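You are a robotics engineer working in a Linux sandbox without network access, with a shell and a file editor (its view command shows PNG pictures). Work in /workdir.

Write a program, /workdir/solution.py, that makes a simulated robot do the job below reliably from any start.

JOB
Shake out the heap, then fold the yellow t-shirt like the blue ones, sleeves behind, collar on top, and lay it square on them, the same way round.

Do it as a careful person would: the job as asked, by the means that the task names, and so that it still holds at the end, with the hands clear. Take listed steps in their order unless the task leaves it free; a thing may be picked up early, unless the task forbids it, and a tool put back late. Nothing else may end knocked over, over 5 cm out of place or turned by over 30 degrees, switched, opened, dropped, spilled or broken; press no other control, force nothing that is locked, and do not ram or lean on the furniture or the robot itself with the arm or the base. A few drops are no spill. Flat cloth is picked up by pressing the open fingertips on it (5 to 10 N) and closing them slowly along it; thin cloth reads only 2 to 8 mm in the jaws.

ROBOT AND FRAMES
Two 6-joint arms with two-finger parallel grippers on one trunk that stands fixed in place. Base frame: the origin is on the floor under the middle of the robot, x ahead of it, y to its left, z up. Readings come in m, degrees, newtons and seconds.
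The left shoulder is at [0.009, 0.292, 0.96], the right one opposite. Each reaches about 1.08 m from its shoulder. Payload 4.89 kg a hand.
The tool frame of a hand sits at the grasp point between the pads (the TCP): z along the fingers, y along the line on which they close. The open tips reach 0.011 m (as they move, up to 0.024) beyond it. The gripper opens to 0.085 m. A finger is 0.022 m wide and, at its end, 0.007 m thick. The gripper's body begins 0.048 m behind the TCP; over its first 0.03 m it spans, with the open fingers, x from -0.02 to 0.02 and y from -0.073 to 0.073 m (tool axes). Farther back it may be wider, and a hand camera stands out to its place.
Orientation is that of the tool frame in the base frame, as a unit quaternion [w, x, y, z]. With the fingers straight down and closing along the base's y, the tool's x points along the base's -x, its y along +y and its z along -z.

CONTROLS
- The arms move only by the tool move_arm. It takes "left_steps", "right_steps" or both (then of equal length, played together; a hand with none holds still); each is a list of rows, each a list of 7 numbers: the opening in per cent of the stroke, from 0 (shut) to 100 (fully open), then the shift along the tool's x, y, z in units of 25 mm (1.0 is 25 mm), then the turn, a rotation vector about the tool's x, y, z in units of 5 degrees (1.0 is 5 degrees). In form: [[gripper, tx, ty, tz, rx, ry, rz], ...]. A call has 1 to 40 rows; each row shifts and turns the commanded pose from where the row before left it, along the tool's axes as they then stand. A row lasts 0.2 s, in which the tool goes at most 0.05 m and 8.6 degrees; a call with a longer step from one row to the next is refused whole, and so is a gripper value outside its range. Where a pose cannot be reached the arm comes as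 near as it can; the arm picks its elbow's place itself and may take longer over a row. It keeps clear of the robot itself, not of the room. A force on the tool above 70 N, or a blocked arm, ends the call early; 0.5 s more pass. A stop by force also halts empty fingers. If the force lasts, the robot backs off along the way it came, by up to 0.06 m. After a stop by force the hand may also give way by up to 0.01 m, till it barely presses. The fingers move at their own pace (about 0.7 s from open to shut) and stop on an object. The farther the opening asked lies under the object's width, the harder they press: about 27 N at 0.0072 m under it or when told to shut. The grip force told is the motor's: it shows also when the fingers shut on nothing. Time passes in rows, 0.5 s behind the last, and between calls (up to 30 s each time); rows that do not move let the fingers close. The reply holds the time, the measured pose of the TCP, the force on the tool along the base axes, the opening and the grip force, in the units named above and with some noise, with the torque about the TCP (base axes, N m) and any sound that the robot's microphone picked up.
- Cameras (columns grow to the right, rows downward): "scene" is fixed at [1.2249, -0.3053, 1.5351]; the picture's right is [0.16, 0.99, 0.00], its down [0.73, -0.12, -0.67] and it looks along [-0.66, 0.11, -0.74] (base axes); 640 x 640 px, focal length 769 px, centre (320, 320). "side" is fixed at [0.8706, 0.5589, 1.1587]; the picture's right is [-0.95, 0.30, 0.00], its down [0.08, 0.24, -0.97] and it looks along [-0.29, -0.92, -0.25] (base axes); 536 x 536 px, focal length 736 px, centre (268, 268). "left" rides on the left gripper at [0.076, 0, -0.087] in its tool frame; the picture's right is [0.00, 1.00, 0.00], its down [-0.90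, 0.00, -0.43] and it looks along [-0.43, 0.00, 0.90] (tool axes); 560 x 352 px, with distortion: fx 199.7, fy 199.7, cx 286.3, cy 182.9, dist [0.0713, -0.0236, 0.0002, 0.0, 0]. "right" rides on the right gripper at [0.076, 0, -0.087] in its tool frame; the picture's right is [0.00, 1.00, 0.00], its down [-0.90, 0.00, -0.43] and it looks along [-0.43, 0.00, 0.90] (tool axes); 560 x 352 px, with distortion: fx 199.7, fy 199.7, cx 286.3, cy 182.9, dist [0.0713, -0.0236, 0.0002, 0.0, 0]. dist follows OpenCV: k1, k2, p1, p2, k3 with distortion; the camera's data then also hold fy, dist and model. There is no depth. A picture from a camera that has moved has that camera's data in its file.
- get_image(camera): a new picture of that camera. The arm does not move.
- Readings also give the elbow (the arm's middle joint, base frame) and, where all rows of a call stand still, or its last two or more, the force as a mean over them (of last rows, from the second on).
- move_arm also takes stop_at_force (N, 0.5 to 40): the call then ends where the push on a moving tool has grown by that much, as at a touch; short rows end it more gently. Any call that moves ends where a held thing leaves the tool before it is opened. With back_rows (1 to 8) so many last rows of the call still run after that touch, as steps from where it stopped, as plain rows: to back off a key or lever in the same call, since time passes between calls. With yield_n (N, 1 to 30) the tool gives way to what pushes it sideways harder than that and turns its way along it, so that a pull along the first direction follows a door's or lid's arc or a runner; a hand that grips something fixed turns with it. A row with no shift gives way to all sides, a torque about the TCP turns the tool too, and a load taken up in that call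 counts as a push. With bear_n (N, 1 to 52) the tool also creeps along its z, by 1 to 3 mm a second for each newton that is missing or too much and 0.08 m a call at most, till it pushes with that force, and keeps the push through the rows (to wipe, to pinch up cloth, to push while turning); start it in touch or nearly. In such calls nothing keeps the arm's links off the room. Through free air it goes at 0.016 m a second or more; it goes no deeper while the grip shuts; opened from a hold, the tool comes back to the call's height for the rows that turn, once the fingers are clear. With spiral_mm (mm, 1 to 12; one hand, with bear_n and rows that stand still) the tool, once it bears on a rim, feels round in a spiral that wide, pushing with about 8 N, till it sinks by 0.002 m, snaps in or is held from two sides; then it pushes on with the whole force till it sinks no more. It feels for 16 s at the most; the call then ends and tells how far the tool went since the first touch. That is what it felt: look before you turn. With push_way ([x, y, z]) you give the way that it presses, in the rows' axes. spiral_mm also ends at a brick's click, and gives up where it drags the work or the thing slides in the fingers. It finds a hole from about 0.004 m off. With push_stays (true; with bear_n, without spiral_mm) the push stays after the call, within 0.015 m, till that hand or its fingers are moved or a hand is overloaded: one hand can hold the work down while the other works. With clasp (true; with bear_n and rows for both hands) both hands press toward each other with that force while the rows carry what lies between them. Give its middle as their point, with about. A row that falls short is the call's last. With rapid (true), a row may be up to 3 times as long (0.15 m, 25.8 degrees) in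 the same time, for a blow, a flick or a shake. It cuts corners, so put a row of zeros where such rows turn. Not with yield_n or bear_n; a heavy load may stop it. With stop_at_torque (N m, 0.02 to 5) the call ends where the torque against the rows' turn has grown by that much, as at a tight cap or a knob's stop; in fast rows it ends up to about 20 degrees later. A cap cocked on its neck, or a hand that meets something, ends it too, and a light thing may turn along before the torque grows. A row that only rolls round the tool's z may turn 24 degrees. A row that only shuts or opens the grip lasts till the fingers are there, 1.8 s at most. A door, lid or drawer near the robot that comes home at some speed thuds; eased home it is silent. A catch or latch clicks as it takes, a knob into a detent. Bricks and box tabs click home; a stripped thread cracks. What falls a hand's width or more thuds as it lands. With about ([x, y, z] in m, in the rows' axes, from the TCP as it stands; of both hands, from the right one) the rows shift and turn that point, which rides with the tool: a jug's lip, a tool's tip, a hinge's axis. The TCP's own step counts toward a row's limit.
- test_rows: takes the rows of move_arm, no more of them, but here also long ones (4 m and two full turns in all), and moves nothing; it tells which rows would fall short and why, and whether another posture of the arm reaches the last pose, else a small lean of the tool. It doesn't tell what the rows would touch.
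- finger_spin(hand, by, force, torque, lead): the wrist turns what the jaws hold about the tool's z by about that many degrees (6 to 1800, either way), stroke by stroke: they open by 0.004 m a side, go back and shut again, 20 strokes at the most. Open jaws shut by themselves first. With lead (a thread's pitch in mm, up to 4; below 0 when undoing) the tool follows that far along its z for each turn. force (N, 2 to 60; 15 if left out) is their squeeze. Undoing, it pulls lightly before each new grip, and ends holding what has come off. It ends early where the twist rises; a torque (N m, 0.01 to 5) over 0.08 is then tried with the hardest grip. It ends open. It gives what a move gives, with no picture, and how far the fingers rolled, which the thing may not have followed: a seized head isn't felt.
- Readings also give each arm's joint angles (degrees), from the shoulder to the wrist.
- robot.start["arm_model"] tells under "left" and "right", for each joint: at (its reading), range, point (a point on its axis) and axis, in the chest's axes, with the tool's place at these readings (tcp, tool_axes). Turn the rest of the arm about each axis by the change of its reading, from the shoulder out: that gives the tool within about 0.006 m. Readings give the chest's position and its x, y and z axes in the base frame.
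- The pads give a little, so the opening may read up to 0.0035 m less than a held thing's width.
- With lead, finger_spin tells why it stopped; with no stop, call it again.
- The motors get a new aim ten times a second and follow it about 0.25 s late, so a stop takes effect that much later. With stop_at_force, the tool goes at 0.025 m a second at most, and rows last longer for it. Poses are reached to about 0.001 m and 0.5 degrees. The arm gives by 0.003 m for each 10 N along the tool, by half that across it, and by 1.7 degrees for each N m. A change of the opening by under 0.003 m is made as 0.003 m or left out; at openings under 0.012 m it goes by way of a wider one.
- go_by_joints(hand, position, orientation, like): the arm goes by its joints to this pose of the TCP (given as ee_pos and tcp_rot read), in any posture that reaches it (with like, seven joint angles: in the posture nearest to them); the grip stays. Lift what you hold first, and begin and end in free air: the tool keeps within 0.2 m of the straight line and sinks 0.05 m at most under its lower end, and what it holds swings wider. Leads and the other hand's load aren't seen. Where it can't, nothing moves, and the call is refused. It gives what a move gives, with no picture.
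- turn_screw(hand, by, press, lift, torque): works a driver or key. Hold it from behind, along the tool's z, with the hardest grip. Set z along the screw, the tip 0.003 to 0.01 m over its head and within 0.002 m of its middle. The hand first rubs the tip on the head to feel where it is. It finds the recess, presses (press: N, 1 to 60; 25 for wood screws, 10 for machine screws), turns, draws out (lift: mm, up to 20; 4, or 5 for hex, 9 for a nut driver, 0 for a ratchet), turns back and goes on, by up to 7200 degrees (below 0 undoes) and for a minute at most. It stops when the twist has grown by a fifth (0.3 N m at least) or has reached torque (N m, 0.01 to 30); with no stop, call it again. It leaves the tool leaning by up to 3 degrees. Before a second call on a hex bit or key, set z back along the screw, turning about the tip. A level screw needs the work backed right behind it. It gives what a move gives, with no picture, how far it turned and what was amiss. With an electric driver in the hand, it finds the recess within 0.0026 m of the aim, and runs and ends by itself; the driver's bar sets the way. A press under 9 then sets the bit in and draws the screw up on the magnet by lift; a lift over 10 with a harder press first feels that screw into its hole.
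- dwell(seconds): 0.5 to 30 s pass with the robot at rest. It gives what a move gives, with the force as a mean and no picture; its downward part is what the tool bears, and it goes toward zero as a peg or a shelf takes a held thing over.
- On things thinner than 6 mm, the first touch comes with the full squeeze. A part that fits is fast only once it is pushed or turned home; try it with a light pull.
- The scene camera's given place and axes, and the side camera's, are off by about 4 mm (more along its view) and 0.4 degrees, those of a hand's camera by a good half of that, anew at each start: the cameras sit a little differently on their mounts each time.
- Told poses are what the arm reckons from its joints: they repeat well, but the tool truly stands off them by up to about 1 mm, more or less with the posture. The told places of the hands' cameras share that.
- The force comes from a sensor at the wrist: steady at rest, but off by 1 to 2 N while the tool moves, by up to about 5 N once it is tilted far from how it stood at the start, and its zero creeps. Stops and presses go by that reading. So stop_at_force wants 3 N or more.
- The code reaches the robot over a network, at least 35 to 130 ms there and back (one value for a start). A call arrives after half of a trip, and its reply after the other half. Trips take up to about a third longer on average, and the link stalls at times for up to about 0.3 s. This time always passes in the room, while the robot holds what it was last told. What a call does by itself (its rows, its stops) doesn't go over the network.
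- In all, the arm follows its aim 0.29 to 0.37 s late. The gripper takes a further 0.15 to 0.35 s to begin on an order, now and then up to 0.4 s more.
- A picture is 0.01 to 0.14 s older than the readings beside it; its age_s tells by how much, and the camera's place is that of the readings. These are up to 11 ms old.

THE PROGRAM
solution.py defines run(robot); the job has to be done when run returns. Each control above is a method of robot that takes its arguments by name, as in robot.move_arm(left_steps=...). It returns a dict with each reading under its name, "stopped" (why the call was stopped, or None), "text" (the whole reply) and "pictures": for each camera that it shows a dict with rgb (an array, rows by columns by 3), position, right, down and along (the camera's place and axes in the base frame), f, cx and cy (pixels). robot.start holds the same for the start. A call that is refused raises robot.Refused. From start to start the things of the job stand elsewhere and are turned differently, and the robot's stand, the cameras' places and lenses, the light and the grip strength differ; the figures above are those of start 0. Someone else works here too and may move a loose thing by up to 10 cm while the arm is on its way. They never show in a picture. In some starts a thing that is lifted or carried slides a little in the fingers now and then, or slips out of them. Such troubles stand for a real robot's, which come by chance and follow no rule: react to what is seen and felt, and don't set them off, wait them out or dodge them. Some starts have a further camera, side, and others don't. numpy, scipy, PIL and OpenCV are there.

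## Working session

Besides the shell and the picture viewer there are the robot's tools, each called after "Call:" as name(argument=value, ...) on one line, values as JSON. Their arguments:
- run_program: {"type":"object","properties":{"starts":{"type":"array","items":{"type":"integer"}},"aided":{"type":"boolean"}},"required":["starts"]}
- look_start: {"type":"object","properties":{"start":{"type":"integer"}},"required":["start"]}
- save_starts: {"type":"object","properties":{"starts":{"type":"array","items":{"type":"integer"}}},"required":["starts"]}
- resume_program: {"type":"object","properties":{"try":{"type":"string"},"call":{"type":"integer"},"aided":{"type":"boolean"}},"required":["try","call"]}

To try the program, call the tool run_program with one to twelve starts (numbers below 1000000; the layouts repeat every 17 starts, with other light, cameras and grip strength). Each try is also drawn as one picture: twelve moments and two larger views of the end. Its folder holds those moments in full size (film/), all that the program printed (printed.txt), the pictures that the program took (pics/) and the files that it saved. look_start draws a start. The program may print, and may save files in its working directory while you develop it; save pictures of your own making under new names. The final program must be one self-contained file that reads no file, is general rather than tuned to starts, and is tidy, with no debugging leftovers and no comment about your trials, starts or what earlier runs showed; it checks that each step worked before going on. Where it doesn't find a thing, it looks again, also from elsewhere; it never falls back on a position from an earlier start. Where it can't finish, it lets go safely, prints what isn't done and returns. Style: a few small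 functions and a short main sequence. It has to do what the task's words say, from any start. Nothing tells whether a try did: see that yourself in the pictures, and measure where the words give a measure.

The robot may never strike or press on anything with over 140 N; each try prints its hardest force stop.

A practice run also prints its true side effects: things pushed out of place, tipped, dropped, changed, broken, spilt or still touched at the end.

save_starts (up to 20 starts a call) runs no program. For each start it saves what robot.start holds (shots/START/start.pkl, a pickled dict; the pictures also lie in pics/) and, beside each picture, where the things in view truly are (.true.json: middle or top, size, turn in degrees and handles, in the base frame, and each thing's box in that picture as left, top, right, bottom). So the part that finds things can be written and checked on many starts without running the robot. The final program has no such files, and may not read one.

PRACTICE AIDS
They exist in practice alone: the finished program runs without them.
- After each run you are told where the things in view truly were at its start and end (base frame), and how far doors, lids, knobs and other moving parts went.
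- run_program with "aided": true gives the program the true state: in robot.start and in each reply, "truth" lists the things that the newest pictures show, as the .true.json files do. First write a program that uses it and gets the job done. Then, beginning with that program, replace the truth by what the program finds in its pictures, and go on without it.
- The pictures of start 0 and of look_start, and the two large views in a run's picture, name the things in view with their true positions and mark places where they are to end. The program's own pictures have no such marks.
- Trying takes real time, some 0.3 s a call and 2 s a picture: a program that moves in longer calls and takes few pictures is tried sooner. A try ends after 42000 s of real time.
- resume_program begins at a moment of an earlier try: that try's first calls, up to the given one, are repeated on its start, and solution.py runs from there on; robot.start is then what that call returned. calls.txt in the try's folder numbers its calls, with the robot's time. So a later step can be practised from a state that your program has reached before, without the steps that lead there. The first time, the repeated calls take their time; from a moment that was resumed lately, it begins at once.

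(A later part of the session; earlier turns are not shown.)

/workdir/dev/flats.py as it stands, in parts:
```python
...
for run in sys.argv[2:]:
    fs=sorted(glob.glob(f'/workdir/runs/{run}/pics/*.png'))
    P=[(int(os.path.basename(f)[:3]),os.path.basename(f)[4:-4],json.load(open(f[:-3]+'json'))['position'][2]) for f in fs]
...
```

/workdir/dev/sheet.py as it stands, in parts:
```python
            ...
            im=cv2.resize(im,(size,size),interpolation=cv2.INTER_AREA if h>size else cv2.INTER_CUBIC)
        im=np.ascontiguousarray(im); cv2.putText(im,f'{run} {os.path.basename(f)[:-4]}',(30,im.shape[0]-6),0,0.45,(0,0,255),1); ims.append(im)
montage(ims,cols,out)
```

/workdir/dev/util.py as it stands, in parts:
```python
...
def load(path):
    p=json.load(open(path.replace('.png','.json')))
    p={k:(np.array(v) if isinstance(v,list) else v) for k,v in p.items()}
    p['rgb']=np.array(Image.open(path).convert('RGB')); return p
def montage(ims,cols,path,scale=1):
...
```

View /tmp/f2.png

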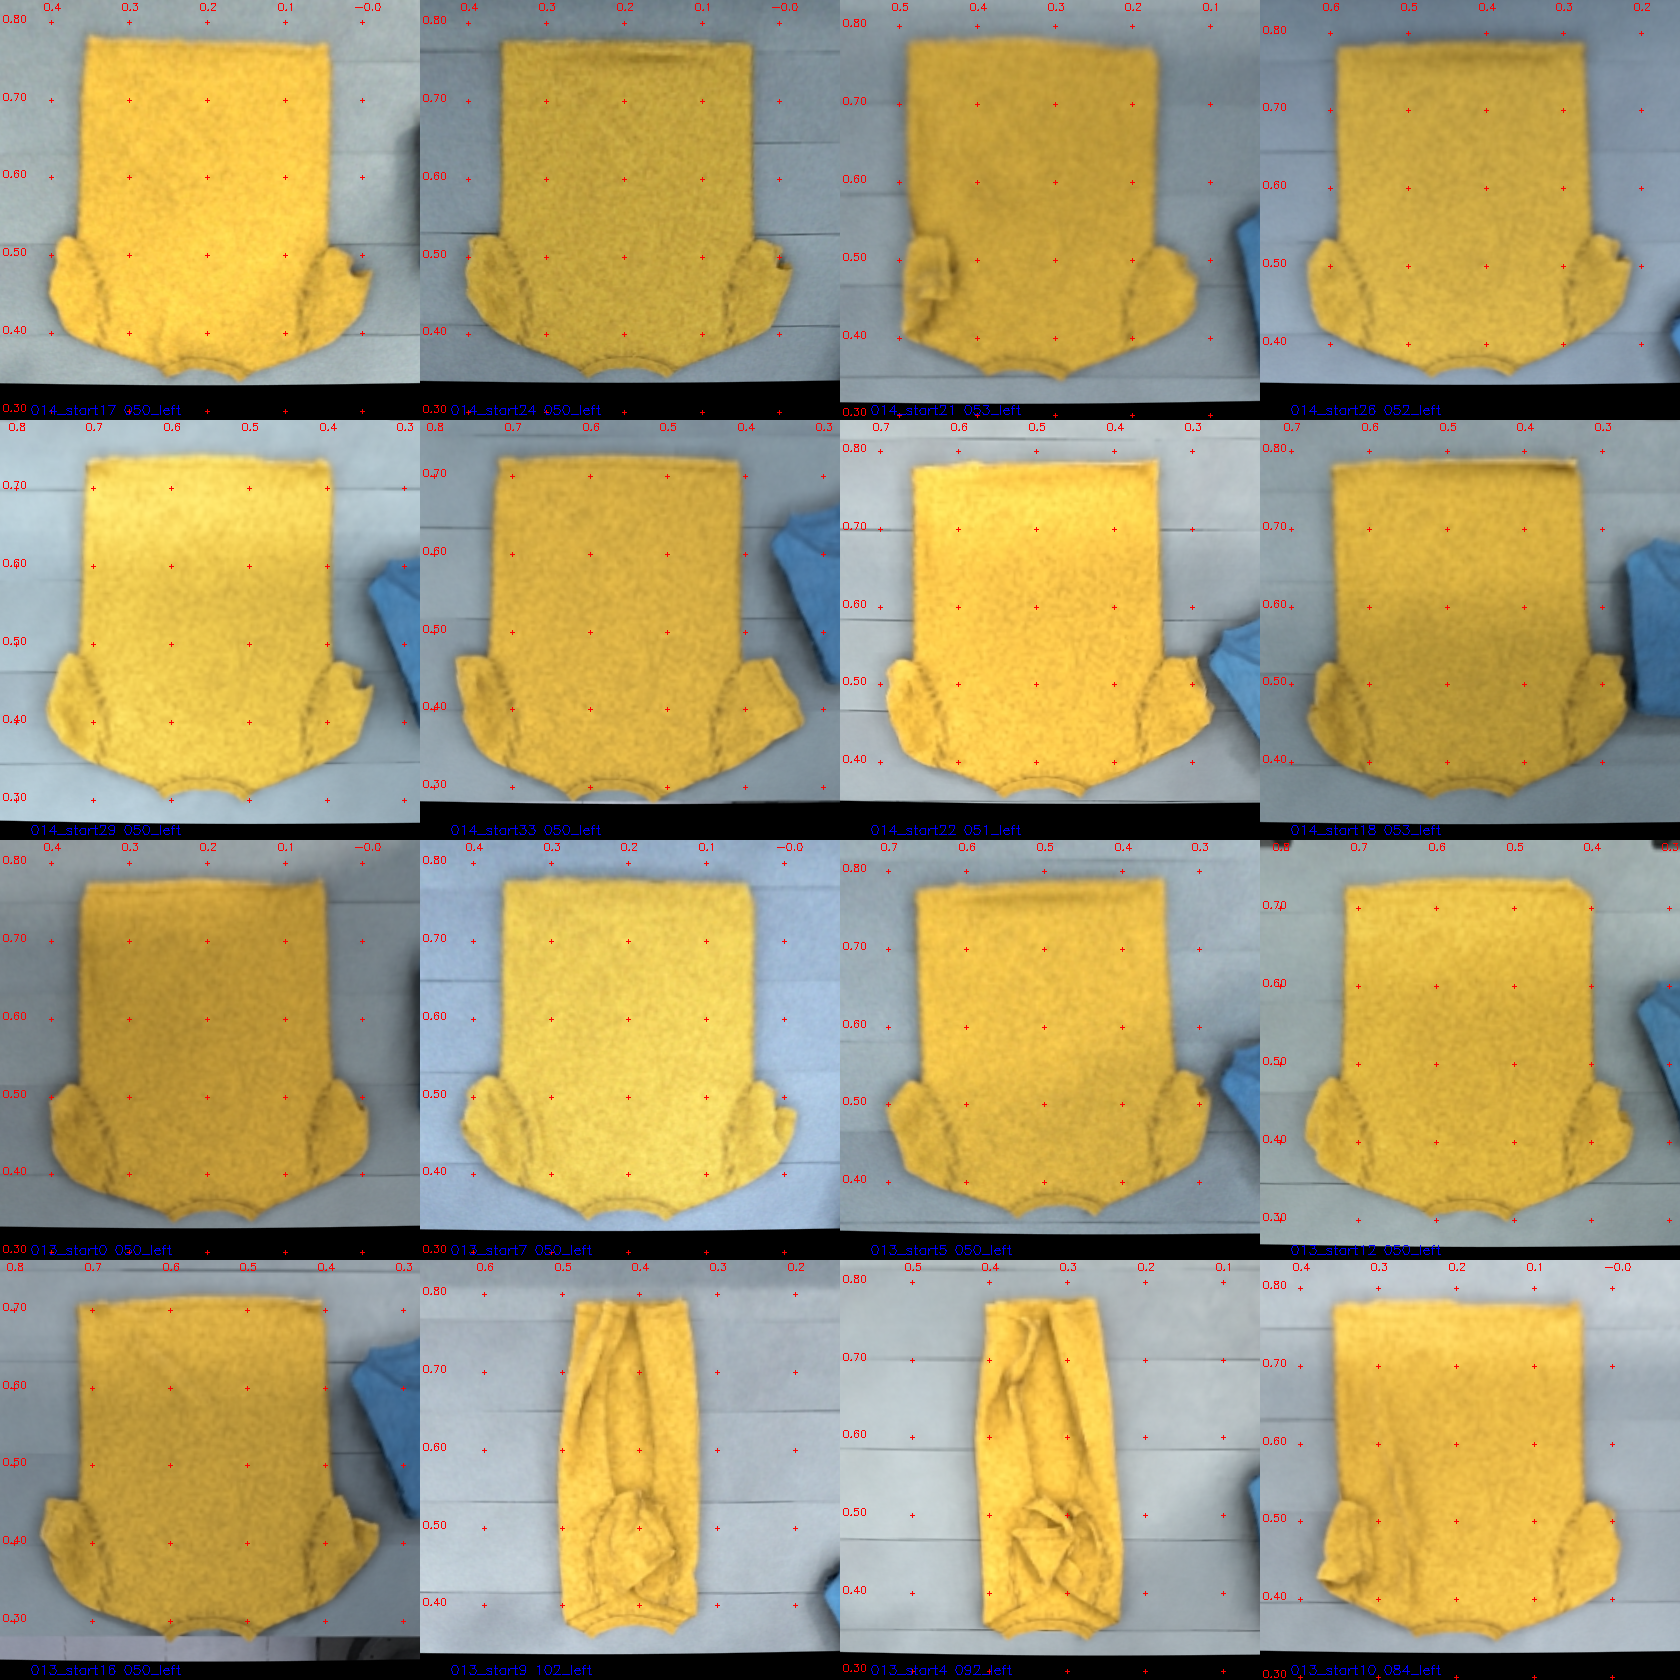

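```bash
cd /workdir; ls runs/014_start17/pics/*.png | tail -16 | xargs -n1 basename | tr '\n' ' '; ls runs/014_start17/film; sed -n 100,145p runs/014_start17/calls.txt | cut -c1-110; grep "^\[" runs/014_start17/log.txt | tail -32 | cut -c1-220
```

```text
105_left.png 107_left.png 108_right.png 114_left.png 115_right.png 117_left.png 118_right.png 122_left.png 124_right.png 127_left.png 129_left.png 130_right.png 136_left.png 137_right.png 143_right.png 144_scene.png 00_0s.png
01_18s.png
02_37s.png
03_50s.png
04_69s.png
05_82s.png
06_101s.png
07_113s.png
08_136s.png
09_154s.png
10_186s.png
11_194s.png
100 156.4 s get_image
101 161.3 s move_arm
102 161.3 s get_image
103 166.0 s move_arm
104 166.1 s get_image
105 170.4 s move_arm
106 170.5 s get_image
107 170.7 s get_image
108 173.2 s move_arm
109 175.1 s move_arm
110 177.4 s move_arm
111 180.6 s move_arm
112 180.7 s get_image
113 180.8 s get_image
114 184.2 s move_arm
115 186.2 s move_arm
116 188.3 s move_arm
117 193.9 s move_arm
118 193.9 s get_image
119 194.2 s get_image
[ 2135s  108.5]  2r l:[0.563, 0.241, 1.184] y0 l[-2, 0] w84.8 F[-0.1, -0.7, -0.8] r:[0.45, -0.35, 1.099] y0 l[0, 0] w85.3 F[-0.3, -0.1, 0.1] 
[ 2142s  111.3]  9r l:[0.483, 0.391, 0.821] y-1 l[0, 0] w30.0 F[-0.4, -0.6, -0.2] 
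[ 2159s  113.0]  4r l:[0.484, 0.39, 0.744] y-1 l[0, 0] w30.5 F[-1.2, -0.7, 6.3] 
[ 2201s  114.9]  6r l:[0.484, 0.378, 0.744] y-1 l[0, 0] w4.1 F[0.6, 0.9, 6.0] 
[ 2280s  118.1] 12r l:[0.482, 0.19, 0.759] y-1 l[0, 0] w3.5 F[-0.3, 0.1, 0.4] 
[ 2329s  120.3]  7r l:[0.482, 0.156, 0.819] y-1 l[0, 0] w17.5 F[-0.2, -0.3, -0.7] 
[ 2342s  122.9]  9r l:[0.589, 0.203, 1.186] y0 l[-2, 0] w85.3 F[-0.6, -0.2, -0.1] r:[0.45, -0.35, 1.099] y0 l[0, 0] w85.3 F[0.6, 0.2, 0.5] 
[ 2350s  125.6]  9r l:[0.704, 0.346, 0.821] y-0 l[0, 0] w30.5 F[-0.1, -0.5, 0.5] 
[ 2362s  127.2]  4r l:[0.703, 0.346, 0.743] y-0 l[0, 0] w30.5 F[-0.2, -0.6, 1.4] 
[ 2410s  129.8]  6r l:[0.704, 0.333, 0.742] y-0 l[0, 0] w2.4 F[-0.8, -0.7, 5.9] 
[ 2457s  131.8]  6r l:[0.77, 0.238, 0.752] y-0 l[0, 0] w2.4 F[-0.8, -0.2, 0.4] 
[ 2505s  133.9]  7r l:[0.769, 0.204, 0.811] y-0 l[0, 0] w18.4 F[-0.1, -0.6, -0.7] 
[ 2511s  136.4]  9r l:[0.589, 0.203, 1.183] y0 l[-2, 0] w85.3 F[0.0, -0.5, -0.6] r:[0.45, -0.35, 1.099] y0 l[0, 0] w85.3 F[0.4, -0.5, 0.4] 
[ 2525s  141.0] 13r l:[0.374, 0.27, 0.823] y-92 l[6, 0] w49.1 F[0.0, -0.2, 0.2] r:[0.369, 0.131, 0.821] y88 l[6, 0] w49.1 F[-0.1, 0.1, 0.3] 
[ 2547s  142.9]  4r l:[0.375, 0.27, 0.743] y-92 l[6, 0] w49.1 F[-0.1, 0.0, 0.7] r:[0.369, 0.13, 0.742] y88 l[6, 0] w49.1 F[-0.2, 0.2, 1.2] 
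[ 2665s  145.5]  6r l:[0.399, 0.269, 0.743] y-92 l[6, 0] w4.3 F[1.2, -1.4, 8.6] r:[0.392, 0.13, 0.743] y88 l[6, 0] w4.9 F[-2.0, -0.1, 7.6] 
[ 2728s  146.8]  3r l:[0.397, 0.269, 0.818] y-92 l[0, 0] w4.3 F[0.2, -0.6, -0.6] r:[0.392, 0.129, 0.819] y88 l[0, 0] w4.3 F[0.4, -0.5, -0.1] 
[ 2836s  150.0]  8r l:[0.561, 0.265, 0.939] y-92 l[0, 0] w4.3 F[-0.9, -0.3, -0.5] r:[0.556, 0.125, 0.939] y88 l[0, 0] w4.3 F[-0.1, 0.0, -0.1] 
[ 2916s  152.0]  5r l:[0.665, 0.27, 0.869] y-92 l[0, 0] w4.3 F[-0.4, -0.3, 0.1] r:[0.661, 0.13, 0.869] y88 l[0, 0] w4.3 F[-0.2, -0.4, 0.4] 
[ 3021s  154.2]  6r l:[0.767, 0.268, 0.752] y-92 l[0, 0] w4.3 F[-1.4, -0.5, 2.3] r:[0.763, 0.128, 0.753] y88 l[0, 0] w4.9 F[0.1, -0.4, 2.9] 
[ 3109s  156.3]  7r l:[0.799, 0.267, 0.811] y-92 l[0, 0] w22.4 F[-0.4, -0.4, -0.7] r:[0.794, 0.127, 0.81] y88 l[0, 6] w21.6 F[0.3, 0.0, -1.1] 
[ 3139s  161.3] 16r l:[0.449, 0.798, 1.098] y0 l[0, 0] w85.3 F[-0.3, 0.0, -0.2] r:[0.597, -0.001, 1.042] y0 l[-4, 0] w85.3 F[0.8, -0.5, 0.0] 
[ 3153s  166.0] 15r l:[0.722, 0.201, 1.076] y0 l[-2, 0] w85.3 F[0.0, -0.1, -0.2] r:[0.45, -0.35, 1.099] y0 l[0, 0] w85.3 F[0.2, 0.3, 0.6] 
[ 3166s  170.4] 13r l:[0.596, 0.269, 0.826] y-94 l[6, 0] w47.3 F[0.0, -0.1, -0.1] r:[0.585, 0.14, 0.825] y86 l[6, 0] w47.3 F[0.4, 0.2, 0.4] 
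[ 3229s  173.2]  4r l:[0.596, 0.27, 0.747] y-94 l[6, 0] w47.3 F[-0.3, -1.2, 2.0] r:[0.584, 0.141, 0.746] y86 l[6, 0] w47.5 F[0.4, -0.1, 1.7] 
[ 3309s  175.1]  6r l:[0.617, 0.268, 0.748] y-94 l[6, 0] w7.6 F[-2.9, -0.2, 7.2] r:[0.605, 0.14, 0.747] y86 l[6, 0] w6.5 F[-2.7, 0.9, 8.0] 
[ 3390s  177.4]  8r l:[0.717, 0.262, 1.029] y-94 l[0, 0] w7.3 F[-0.1, -0.3, -1.0] r:[0.706, 0.132, 1.027] y86 l[0, 0] w6.5 F[0.3, 0.1, -0.4] 
[ 3486s  180.6]  8r l:[0.747, -0.079, 1.019] y-90 l[0, 0] w7.3 F[-0.2, -0.3, -0.7] r:[0.744, -0.208, 1.018] y90 l[0, 0] w6.5 F[0.6, 0.0, -0.1] 
[ 3596s  184.2]  8r l:[0.617, -0.08, 0.916] y-90 l[0, 0] w7.3 F[0.3, -0.9, -0.3] r:[0.615, -0.209, 0.918] y90 l[0, 0] w6.5 F[0.7, -0.2, 0.1] 
[ 3680s  186.2]  7r l:[0.508, -0.08, 0.798] y-90 l[0, 0] w7.6 F[1.2, -0.8, 1.0] r:[0.506, -0.209, 0.8] y90 l[0, 0] w6.5 F[0.8, -0.1, 0.5] 
[ 3768s  188.3]  7r l:[0.477, -0.08, 0.858] y-90 l[0, 0] w30.5 F[-0.1, -1.1, -0.8] r:[0.475, -0.209, 0.86] y90 l[0, 0] w30.5 F[0.2, -0.1, -0.1] 
[ 3783s  193.9] 20r l:[0.447, 0.799, 1.1] y0 l[0, 0] w85.3 F[-0.1, -0.1, -0.2] r:[0.622, -0.148, 1.045] y0 l[-3, 0] w85.3 F[0.4, -0.3, 0.0] 
```

```bash
cd /workdir; cat > dev/raw.py <<'EOF'
import sys,glob,os,numpy as np,cv2
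from util import *
# raw.py out cols scale run:idx,idx ... : whole pictures
out,cols,sc=sys.argv[1],int(sys.argv[2]),float(sys.argv[3]); ims=[]
for a in sys.argv[4:]:
    run,_,sels=a.partition(':')
    fs=sorted(glob.glob(f'/workdir/runs/{run}/pics/*.png'))
    for sel in sels.split(','):
        k=int(sel); f=fs[k] if k<0 else [f for f in fs if int(os.path.basename(f)[:3])==k][0]
        im=cv2.resize(load(f)['rgb'],None,fx=sc,fy=sc,interpolation=cv2.INTER_CUBIC if sc>1 else cv2.INTER_AREA)
        cv2.putText(im,f'{run} {os.path.basename(f)[:-4]}',(10,14),0,0.5,(255,0,0),1); ims.append(im)
montage(ims,cols,out)
EOF
python3 dev/raw.py /tmp/r1.png 2 1.4 014_start17:114,115,117,118,129,130
```

```text
(no output)
```

View /tmp/r1.png

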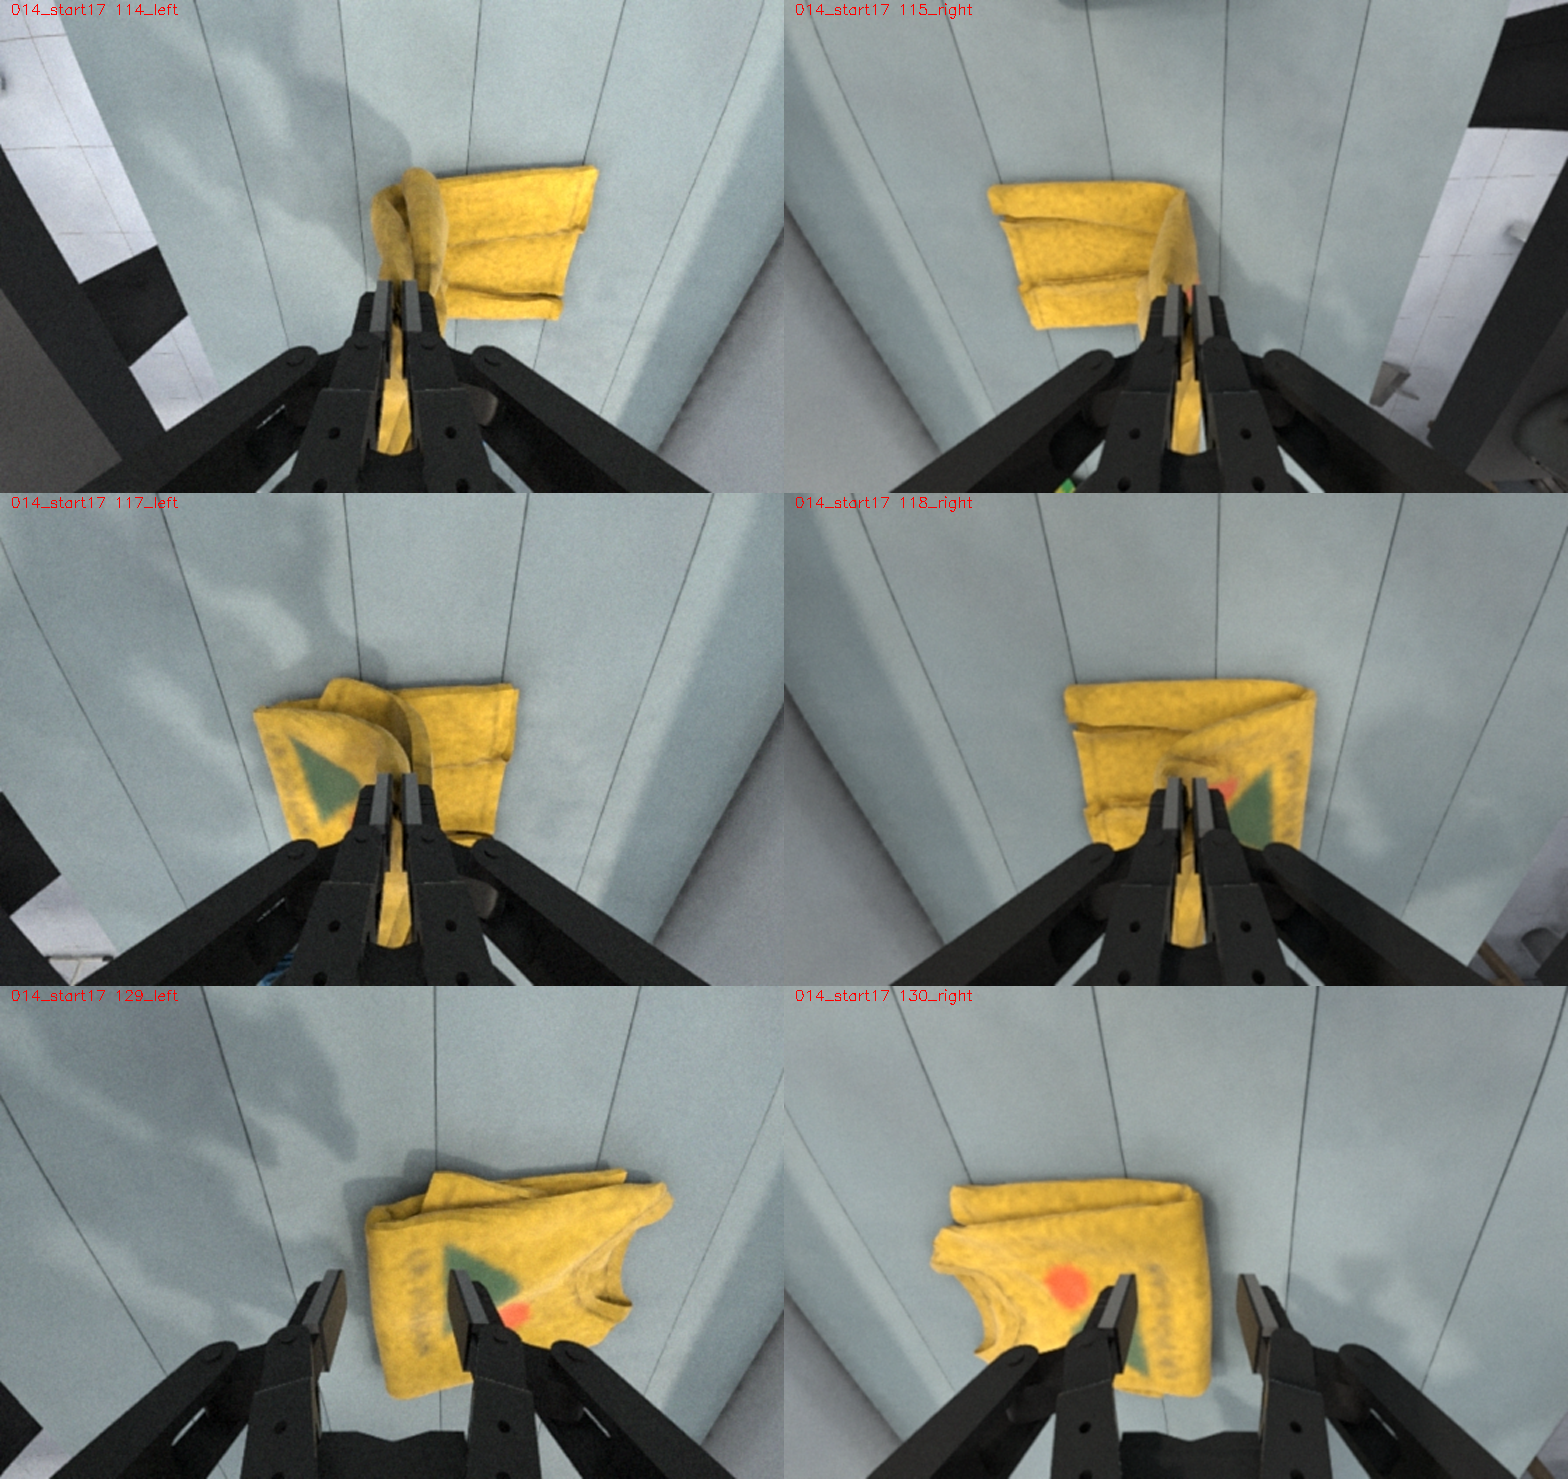

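```bash
cd /workdir; for r in runs/0*; do echo $r $(head -1 $r/log.txt 2>/dev/null | cut -c1-150) "|" $(cat $r/printed.txt | tail -1 | cut -c1-100); done; grep -n "def fold_top" -A42 dev/old_job4.py | head -80
```

```text
runs/002_start0 | chest axes: [[1.0, 0.0, -0.0002], [0.0, 1.0, 0.0001], [0.0002, -0.0001, 1.0]]
runs/003_start0 | truth scene {'centre': [0.483, 0.325, 0.748], 'top_z': 0.791, 'own_corners': [[0.666, 0.481, 0.75
runs/003_start2 | truth scene {'centre': [0.456, 0.336, 0.756], 'top_z': 0.799, 'own_corners': [[0.643, 0.439, 0.74
runs/003_start7 | truth scene {'centre': [0.437, 0.29, 0.751], 'top_z': 0.788, 'own_corners': [[0.6, 0.45, 0.749],
runs/004_start0 | {'stopped': None, 'text': "left hand would fall short: row 1, 2 (row 1: the arm would meet the robot
runs/004_start1 | !! None ['right hand out of reach, approached as far as the arm can: row 1 (row 1: joint 3 at its en
runs/004_start10 |
runs/004_start12 |
runs/004_start15 |
runs/004_start16 | !! None ['right hand out of reach, approached as far as the arm can: row 1 (row 1: joint 3 at its en
runs/004_start2 |
runs/004_start4 |
runs/004_start5 | !! None ['right hand out of reach, approached as far as the arm can: row 4 (row 4: joint 3 at its en
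runs/004_start7 |
runs/004_start8 |
runs/004_start9 |
runs/005_start0 layout 0 {'flaps': [{'seq': 'SH', 'close': 'par', 'tilt': 40}, {'seq': 'S-H', 'close': 'perp', 'tilt': 20}]} |
runs/005_start1 layout 1 {'flaps': [{'seq': 'S-H', 'close': 'par', 'tilt': 40}, {'seq': 'S-H', 'close': 'perp', 'tilt': 40}], 'hem': 'along'} | trouble the fingers shut on nothing
runs/005_start10 layout 10 {'flaps': [{'seq': 'Q-S', 'close': 'perp', 'tilt': 45}, {'seq': 'Q-S', 'close': 'par', 'tilt': 45, 'pre': 30}], 'hem': 'diag'} |
runs/005_start12 layout 12 {'flaps': [{'seq': 'S-H', 'close': 'perp', 'tilt': 45, 'rise': 0.5}, {'seq': 'S-H', 'close': 'par', 'tilt': 45, 'rise': 0.5}]} |
runs/005_start15 layout 15 {'flaps': [{'seq': 'SH', 'close': 'perp', 'tilt': 40, 'rise': 0.5}, {'seq': 'H-S', 'close': 'par', 'tilt': 30, 'rise': 0.5}], 'hem': 'cross' | AttributeError: 'NoneType' object has no attribute 'astype'
runs/005_start16 layout 16 {'flaps': [{'seq': 'S-Q', 'close': 'par', 'tilt': 40, 'rise': 0.3}, {'seq': 'S-Q', 'close': 'perp', 'tilt': 40, 'rise': 0.3}], 'end': 0.68} |
runs/005_start2 layout 2 {'flaps': [{'seq': 'H-S', 'close': 'par', 'tilt': 40}, {'seq': 'H-S', 'close': 'perp', 'tilt': 40}], 'hem': 'cross'} |
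runs/005_start4 layout 4 {'flaps': [{'seq': 'P-Q', 'close': 'par', 'tilt': 45, 'pre': 30}, {'seq': 'P-Q', 'close': 'perp', 'tilt': 45}], 'shake2': 1} |
runs/005_start5 layout 5 {'flaps': [{'seq': 'S-Q', 'close': 'perp', 'tilt': 0}, {'seq': 'S-Q', 'close': 'par', 'tilt': 0}], 'hem': 'diag'} |
runs/005_start7 layout 7 {'flaps': [{'seq': 'SH', 'close': 'perp', 'tilt': 0}, {'seq': 'S-H', 'close': 'par', 'tilt': 0}], 'hem': 'diag', 'shake2': 1} |
runs/005_start8 layout 8 {'flaps': [{'seq': 'M-S', 'close': 'perp', 'tilt': 45}, {'seq': 'M-S', 'close': 'par', 'tilt': 45, 'pre': 30}], 'hem': 'along', 'shake2': 1} | trouble the fingers shut on nothing
runs/005_start9 layout 9 {'flaps': [{'seq': 'S-Q', 'close': 'par', 'tilt': 50, 'pre': 30}, {'seq': 'S-Q', 'close': 'perp', 'tilt': 50}], 'hem': 'cross', 'shake2': 1} | trouble the fingers shut on nothing
runs/006_start0 layout 0 {'flaps': [{'seq': 'HS', 'taper': 0.005, 'su': 0.31, 'kw': {}}, {'seq': 'Sh', 'taper': 0.005, 'su': 0.31, 'kw': {}}], 'half': 2} | trouble stopped in row 4 (right hand): the force on the tool passed its limit at 70 N (the readings
runs/006_start10 layout 10 {'flaps': [{'seq': 'QS', 'taper': 0.005, 'su': 0.31, 'kw': {}}, {'seq': 'HS', 'taper': 0.005, 'su': 0.31, 'kw': {'tilt': 25}}], 'half': 2, ' |
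runs/006_start12 layout 12 {'flaps': [{'seq': 'HS', 'taper': 0.005, 'su': 0.31, 'kw': {'wipe': 0.04}}, {'seq': 'Sh', 'taper': 0.005, 'su': 0.31, 'kw': {'wipe': 0.04}}] | trouble an arm fell short of its goal
runs/006_start15 layout 15 {'flaps': [{'seq': 'HA', 'taper': 0.005, 'su': 0.31, 'kw': {}}, {'seq': 'HT', 'taper': 0.005, 'su': 0.31, 'kw': {}}], 'hem': 'cross', 'half_ |
runs/006_start16 layout 16 {'flaps': [{'seq': 'HS', 'taper': 0.005, 'su': 0.31, 'kw': {}}, {'seq': 'HS', 'taper': 0.005, 'su': 0.31, 'kw': {}}]} | trouble the cloth lies out of reach
runs/006_start4 layout 4 {'flaps': [{'seq': 'Sh', 'taper': 0.005, 'su': 0.31, 'kw': {}}, {'seq': 'Sh', 'taper': 0.005, 'su': 0.28, 'kw': {}}], 'fling': 1, 'bite': 0.0 |
runs/006_start5 layout 5 {'flaps': [{'seq': 'HS', 'taper': 0.005, 'su': 0.31, 'kw': {'rise': 0.55}}, {'seq': 'HS', 'taper': 0.005, 'su': 0.31, 'kw': {'bite': 0.02}}], | trouble the cloth lies out of reach
runs/006_start7 layout 7 {'flaps': [{'seq': 'HS', 'taper': 0.012, 'su': 0.31, 'kw': {}}, {'seq': 'HS', 'taper': 0.012, 'su': 0.33, 'kw': {}}], 'hem': 'cross', 'fling' | trouble the fingers shut on nothing
runs/007_start4 layout 12 {'stage': 3, 'lane': 0.33, 'pile': ({'middle': array([ 0.464, -0.022]), 'along': array([0.985, 0.171]), 'length': 0.214, 'width': 0.18}, Non |
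runs/008_start4 layout 12 {'stage': 3, 'lane': 0.33, 'pile': ({'middle': array([ 0.464, -0.022]), 'along': array([0.985, 0.171]), 'length': 0.214, 'width': 0.18}, Non |
runs/009_start4 layout 12 {'stage': 3, 'lane': 0.33, 'pile': ({'middle': array([ 0.464, -0.022]), 'along': array([0.985, 0.171]), 'length': 0.214, 'width': 0.18}, Non |
runs/010_start4 layout 12 {'stage': 3, 'lane': 0.33, 'pile': ({'middle': array([ 0.464, -0.022]), 'along': array([0.985, 0.171]), 'length': 0.214, 'width': 0.18}, Non |
runs/011_start4 layout 12 {'stage': 3, 'lane': 0.33, 'pile': ({'middle': array([ 0.464, -0.022]), 'along': array([0.985, 0.171]), 'length': 0.214, 'width': 0.18}, Non |
runs/012_start0 layout 0 {} | TypeError: unsupported operand type(s) for /: 'NoneType' and 'float'
runs/012_start10 layout 10 {} | TypeError: unsupported operand type(s) for /: 'NoneType' and 'float'
runs/012_start12 layout 12 {} | TypeError: unsupported operand type(s) for /: 'NoneType' and 'float'
runs/012_start16 layout 16 {} | TypeError: unsupported operand type(s) for /: 'NoneType' and 'float'
runs/012_start4 layout 4 {} | TypeError: unsupported operand type(s) for /: 'NoneType' and 'float'
runs/012_start5 layout 5 {} | TypeError: unsupported operand type(s) for /: 'NoneType' and 'float'
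runs/012_start7 layout 7 {} | TypeError: unsupported operand type(s) for /: 'NoneType' and 'float'
runs/012_start9 layout 9 {} | TypeError: unsupported operand type(s) for /: 'NoneType' and 'float'
runs/013_start0 layout 0 {} | off [-0.002 -0.005] size 0.23000001502037049 0.20199998807907105 fill 0.925871711781463
runs/013_start10 layout 10 {} | off [ 0.002 -0.001] size 0.22831185620973704 0.19878619290521365 fill 0.906462007201808
runs/013_start12 layout 12 {} | trouble an arm fell short of its goal
runs/013_start16 layout 16 {} | trouble the cloth lies out of reach
runs/013_start4 layout 4 {} | off [0.001 0.005] size 0.22457440478896606 0.18987290574950302 fill 0.9649021126119929
runs/013_start5 layout 5 {} | trouble an arm fell short of its goal
runs/013_start7 layout 7 {} | off [ 0.003 -0.004] size 0.23318912140043696 0.21499137227743342 fill 0.890898642005246
runs/013_start9 layout 9 {} | trouble the cloth slipped out of the fingers
runs/014_start17 layout 0 {'watch': 1} | off [0.003 0.001] size 0.218 0.194 fill 0.943
runs/014_start18 layout 8 {} | trouble the cloth lies out of reach
runs/014_start21 layout 5 {} | off [0.008 0.008] size 0.21 0.195 fill 0.938
runs/014_start22 layout 12 {} | off [ 0.001 -0.004] size 0.226 0.207 fill 0.927
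runs/014_start24 layout 0 {'watch': 1} | off [0.008 0.001] size 0.209 0.191 fill 0.941
runs/014_start26 layout 4 {'watch': 1, 'flap_last': 0.02} | off [-0.001 0.011] size 0.214 0.191 fill 0.904
runs/014_start29 layout 8 {} | off [-0.005 -0.009] size 0.222 0.19 fill 0.935
runs/014_start33 layout 8 {} | trouble an arm fell short of its goal
170:def fold_top(arms, flat):
171-    """Lay the collar half onto the hem half, drawing the hem within reach on the way; gives the place of the packet."""
172-    shirt = see_shirt(arms, flat["place"])
173-    band = band_of(shirt["mask"], -flat["along"])
174-    log("band", band, [[round(extent(shirt["mask"], flat["hem"] + u * flat["along"], s * left_of(flat["along"])), 3) for u in (0.02, 0.1, 0.2, 0.3, 0.38)] for s in (1, -1)])  # DEV
175-    way, bite = band["along"], 0.032
176-    if V.get("way") == "A":  # DEV
177-        edges = {h: band["middle"] + s * 0.062 * left_of(way) for h, s in zip(HANDS, (1, -1))}  # DEV
178-        edges = {h: e + way * extent(shirt["mask"], e, way) for h, e in edges.items()}  # DEV
179-        turn_over(arms, shirt, edges, {h: e - band["length"] * way for h, e in edges.items()}, -way, 0.022, 0.03)  # DEV
180-        return band["middle"] - 0.105 * way, -1  # DEV
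181-    pinch(arms, shirt, end_spots(shirt, band, way, bite, V.get("top_grab", 0.07), 0.003))
182-    start = (arms.at("left") + arms.at("right"))[:2] / 2
183-    limit = farthest(arms, start[1], span_of(arms), 0.014, {h: arms.pose[h]["yaw"] for h in HANDS}, V.get("top_most", 0.72))
184-    back = limit - 0.01 - 0.28 - start[0]
185-    log("top limit", limit, back)  # DEV
186-    arms.move(shifted(arms, min(0, back) * way, 0.08, step=0.03), shifted(arms, back * way, 0.15, step=0.03), shifted(arms, (back + 0.07) * way, 0.15, step=0.03))
187-    lying = footprint([arms.picture(hand) for hand in HANDS])
188-    ahead = extent(lying["mask"], start + (back + 0.07) * way, way, 0.05) if lying else 0
189-    log("hem ahead", ahead)  # DEV
190-    if not 0.15 < ahead < 0.3:
191-        raise Trouble("the hem is not where it should be")
192-    last = ahead - bite - V.get("top_less", 0.005)
193-    arms.move(shifted(arms, (last - 0.035) * way, -0.095, step=0.03), shifted(arms, last * way, V.get("top_last", 0.011) - 0.15, step=0.03))
194-    place = (arms.at("left") + arms.at("right"))[:2] / 2 - 0.07 * way
195-    release(arms, HANDS, way, wipe=0.02, opening=0.022)
196-    return place, 1
197-
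198-
199-def stack(arms, place, facing, pile):
200-    """Lift the packet by its fold and trail it onto the pile, from the pile's collar to its fold."""
201-    shirt = see_shirt(arms, place, 0.45, 0.012)
202-    band = band_of(shirt["mask"], AHEAD)
203-    log("packet", band)  # DEV
204-    way, length = facing * band["along"], band["length"]
205-    spots = end_spots(shirt, band, way, V.get("bite", 0.034), V.get("grab", 0.064), 0.006)
206-    pinch(arms, shirt, {hand: dict(spot, tilt=6 * way) for hand, spot in spots.items()})
207-    held = {h: dict(aside=(arms.at(h)[:2] - band["middle"]) @ left_of(band["along"]), yaw=arms.pose[h]["yaw"] - heading(band["along"])) for h in HANDS}
208-
209-    def over_pile(ahead, height, **rest):
210-        return dict({h: dict(at=above(pile["middle"] + ahead * pile["along"] + grip["aside"] * left_of(pile["along"]), PILE_HEIGHT + height),
211-                             yaw=grip["yaw"] + heading(pile["along"]), **UPRIGHT) for h, grip in held.items()}, **rest)
212-
```

```bash
cd /workdir; sed -n 78,92p runs/014_start17/calls.txt; grep "^pile\|^lane\|^top limit\|hem seen\|^band" runs/014_start17/log.txt | cut -c1-200; python3 dev/raw.py /tmp/r1.png 4 0.8 014_start24:-9,-8 014_start21:-9,-8 014_start22:-9,-8 014_start26:-9,-8 014_start29:-9,-8; for r in 24 21 22 26 29; do ls runs/014_start$r/pics/*.png | tail -16 | xargs -n1 basename | tr '\n' ' '; echo; done
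```

```text
78 127.2 s move_arm
79 129.8 s move_arm
80 129.8 s get_image
81 131.8 s move_arm
82 131.8 s get_image
83 133.9 s move_arm
84 136.4 s move_arm
85 136.5 s get_image
86 141.0 s move_arm
87 141.1 s get_image
88 141.3 s get_image
89 142.9 s move_arm
90 145.5 s move_arm
91 146.8 s move_arm
92 150.0 s move_arm
pile [ 0.582 -0.152] [ 1. -0.] 0.21066665244102478 0.1779641468524933 shirt [ 0.872 -0.259] wall 0.9970000290870666
lane 0.2
band {'middle': array([0.576, 0.194]), 'along': array([ 1.   , -0.028]), 'length': np.float64(0.44048342133558416), 'width': np.float64(0.17994057177476197), 'widths': array([0.162, 0.168, 0.17 , 0.17
top limit 0.76 [0.76  0.188]
hem seen [0.764 0.188] ahead 0.20392169536406626 left 0.10437117395184171 right 0.08617563846070952
hem seen [0.766 0.197] ahead 0.1018295598408352 left 0.09527340620627563 right 0.09521686839826438
pile now (array([ 0.005, -0.006]), np.float64(-1.2905197143554763), 0.20727496933937073, 0.1920506317615509)
100_left.png 101_right.png 108_left.png 109_right.png 111_left.png 112_right.png 115_left.png 118_right.png 120_right.png 122_left.png 125_left.png 126_right.png 132_left.png 133_right.png 139_right.png 140_scene.png 
098_left.png 099_right.png 105_left.png 106_right.png 108_left.png 109_right.png 113_left.png 115_right.png 118_right.png 120_left.png 122_left.png 123_right.png 129_left.png 130_right.png 136_right.png 137_scene.png 
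094_left.png 095_right.png 101_left.png 102_right.png 104_left.png 105_right.png 109_left.png 111_right.png 114_right.png 116_left.png 119_left.png 120_right.png 126_left.png 127_right.png 133_right.png 134_scene.png 
103_left.png 104_right.png 110_left.png 111_right.png 113_left.png 114_right.png 118_left.png 120_right.png 122_right.png 125_left.png 127_left.png 128_right.png 134_left.png 135_right.png 141_right.png 143_scene.png 
101_left.png 103_left.png 104_right.png 110_left.png 111_right.png 114_left.png 115_right.png 118_left.png 121_right.png 123_left.png 126_left.png 127_right.png 133_left.png 134_right.png 141_right.png 142_scene.png 
```

```bash
cd /workdir; python3 dev/raw.py /tmp/r1.png 4 0.85 014_start24:108,109,111,112 014_start21:105,106,108,109 014_start22:101,102,104,105 014_start26:110,111,113,114 014_start29:110,111,114,115
```

```text
(no output)
```

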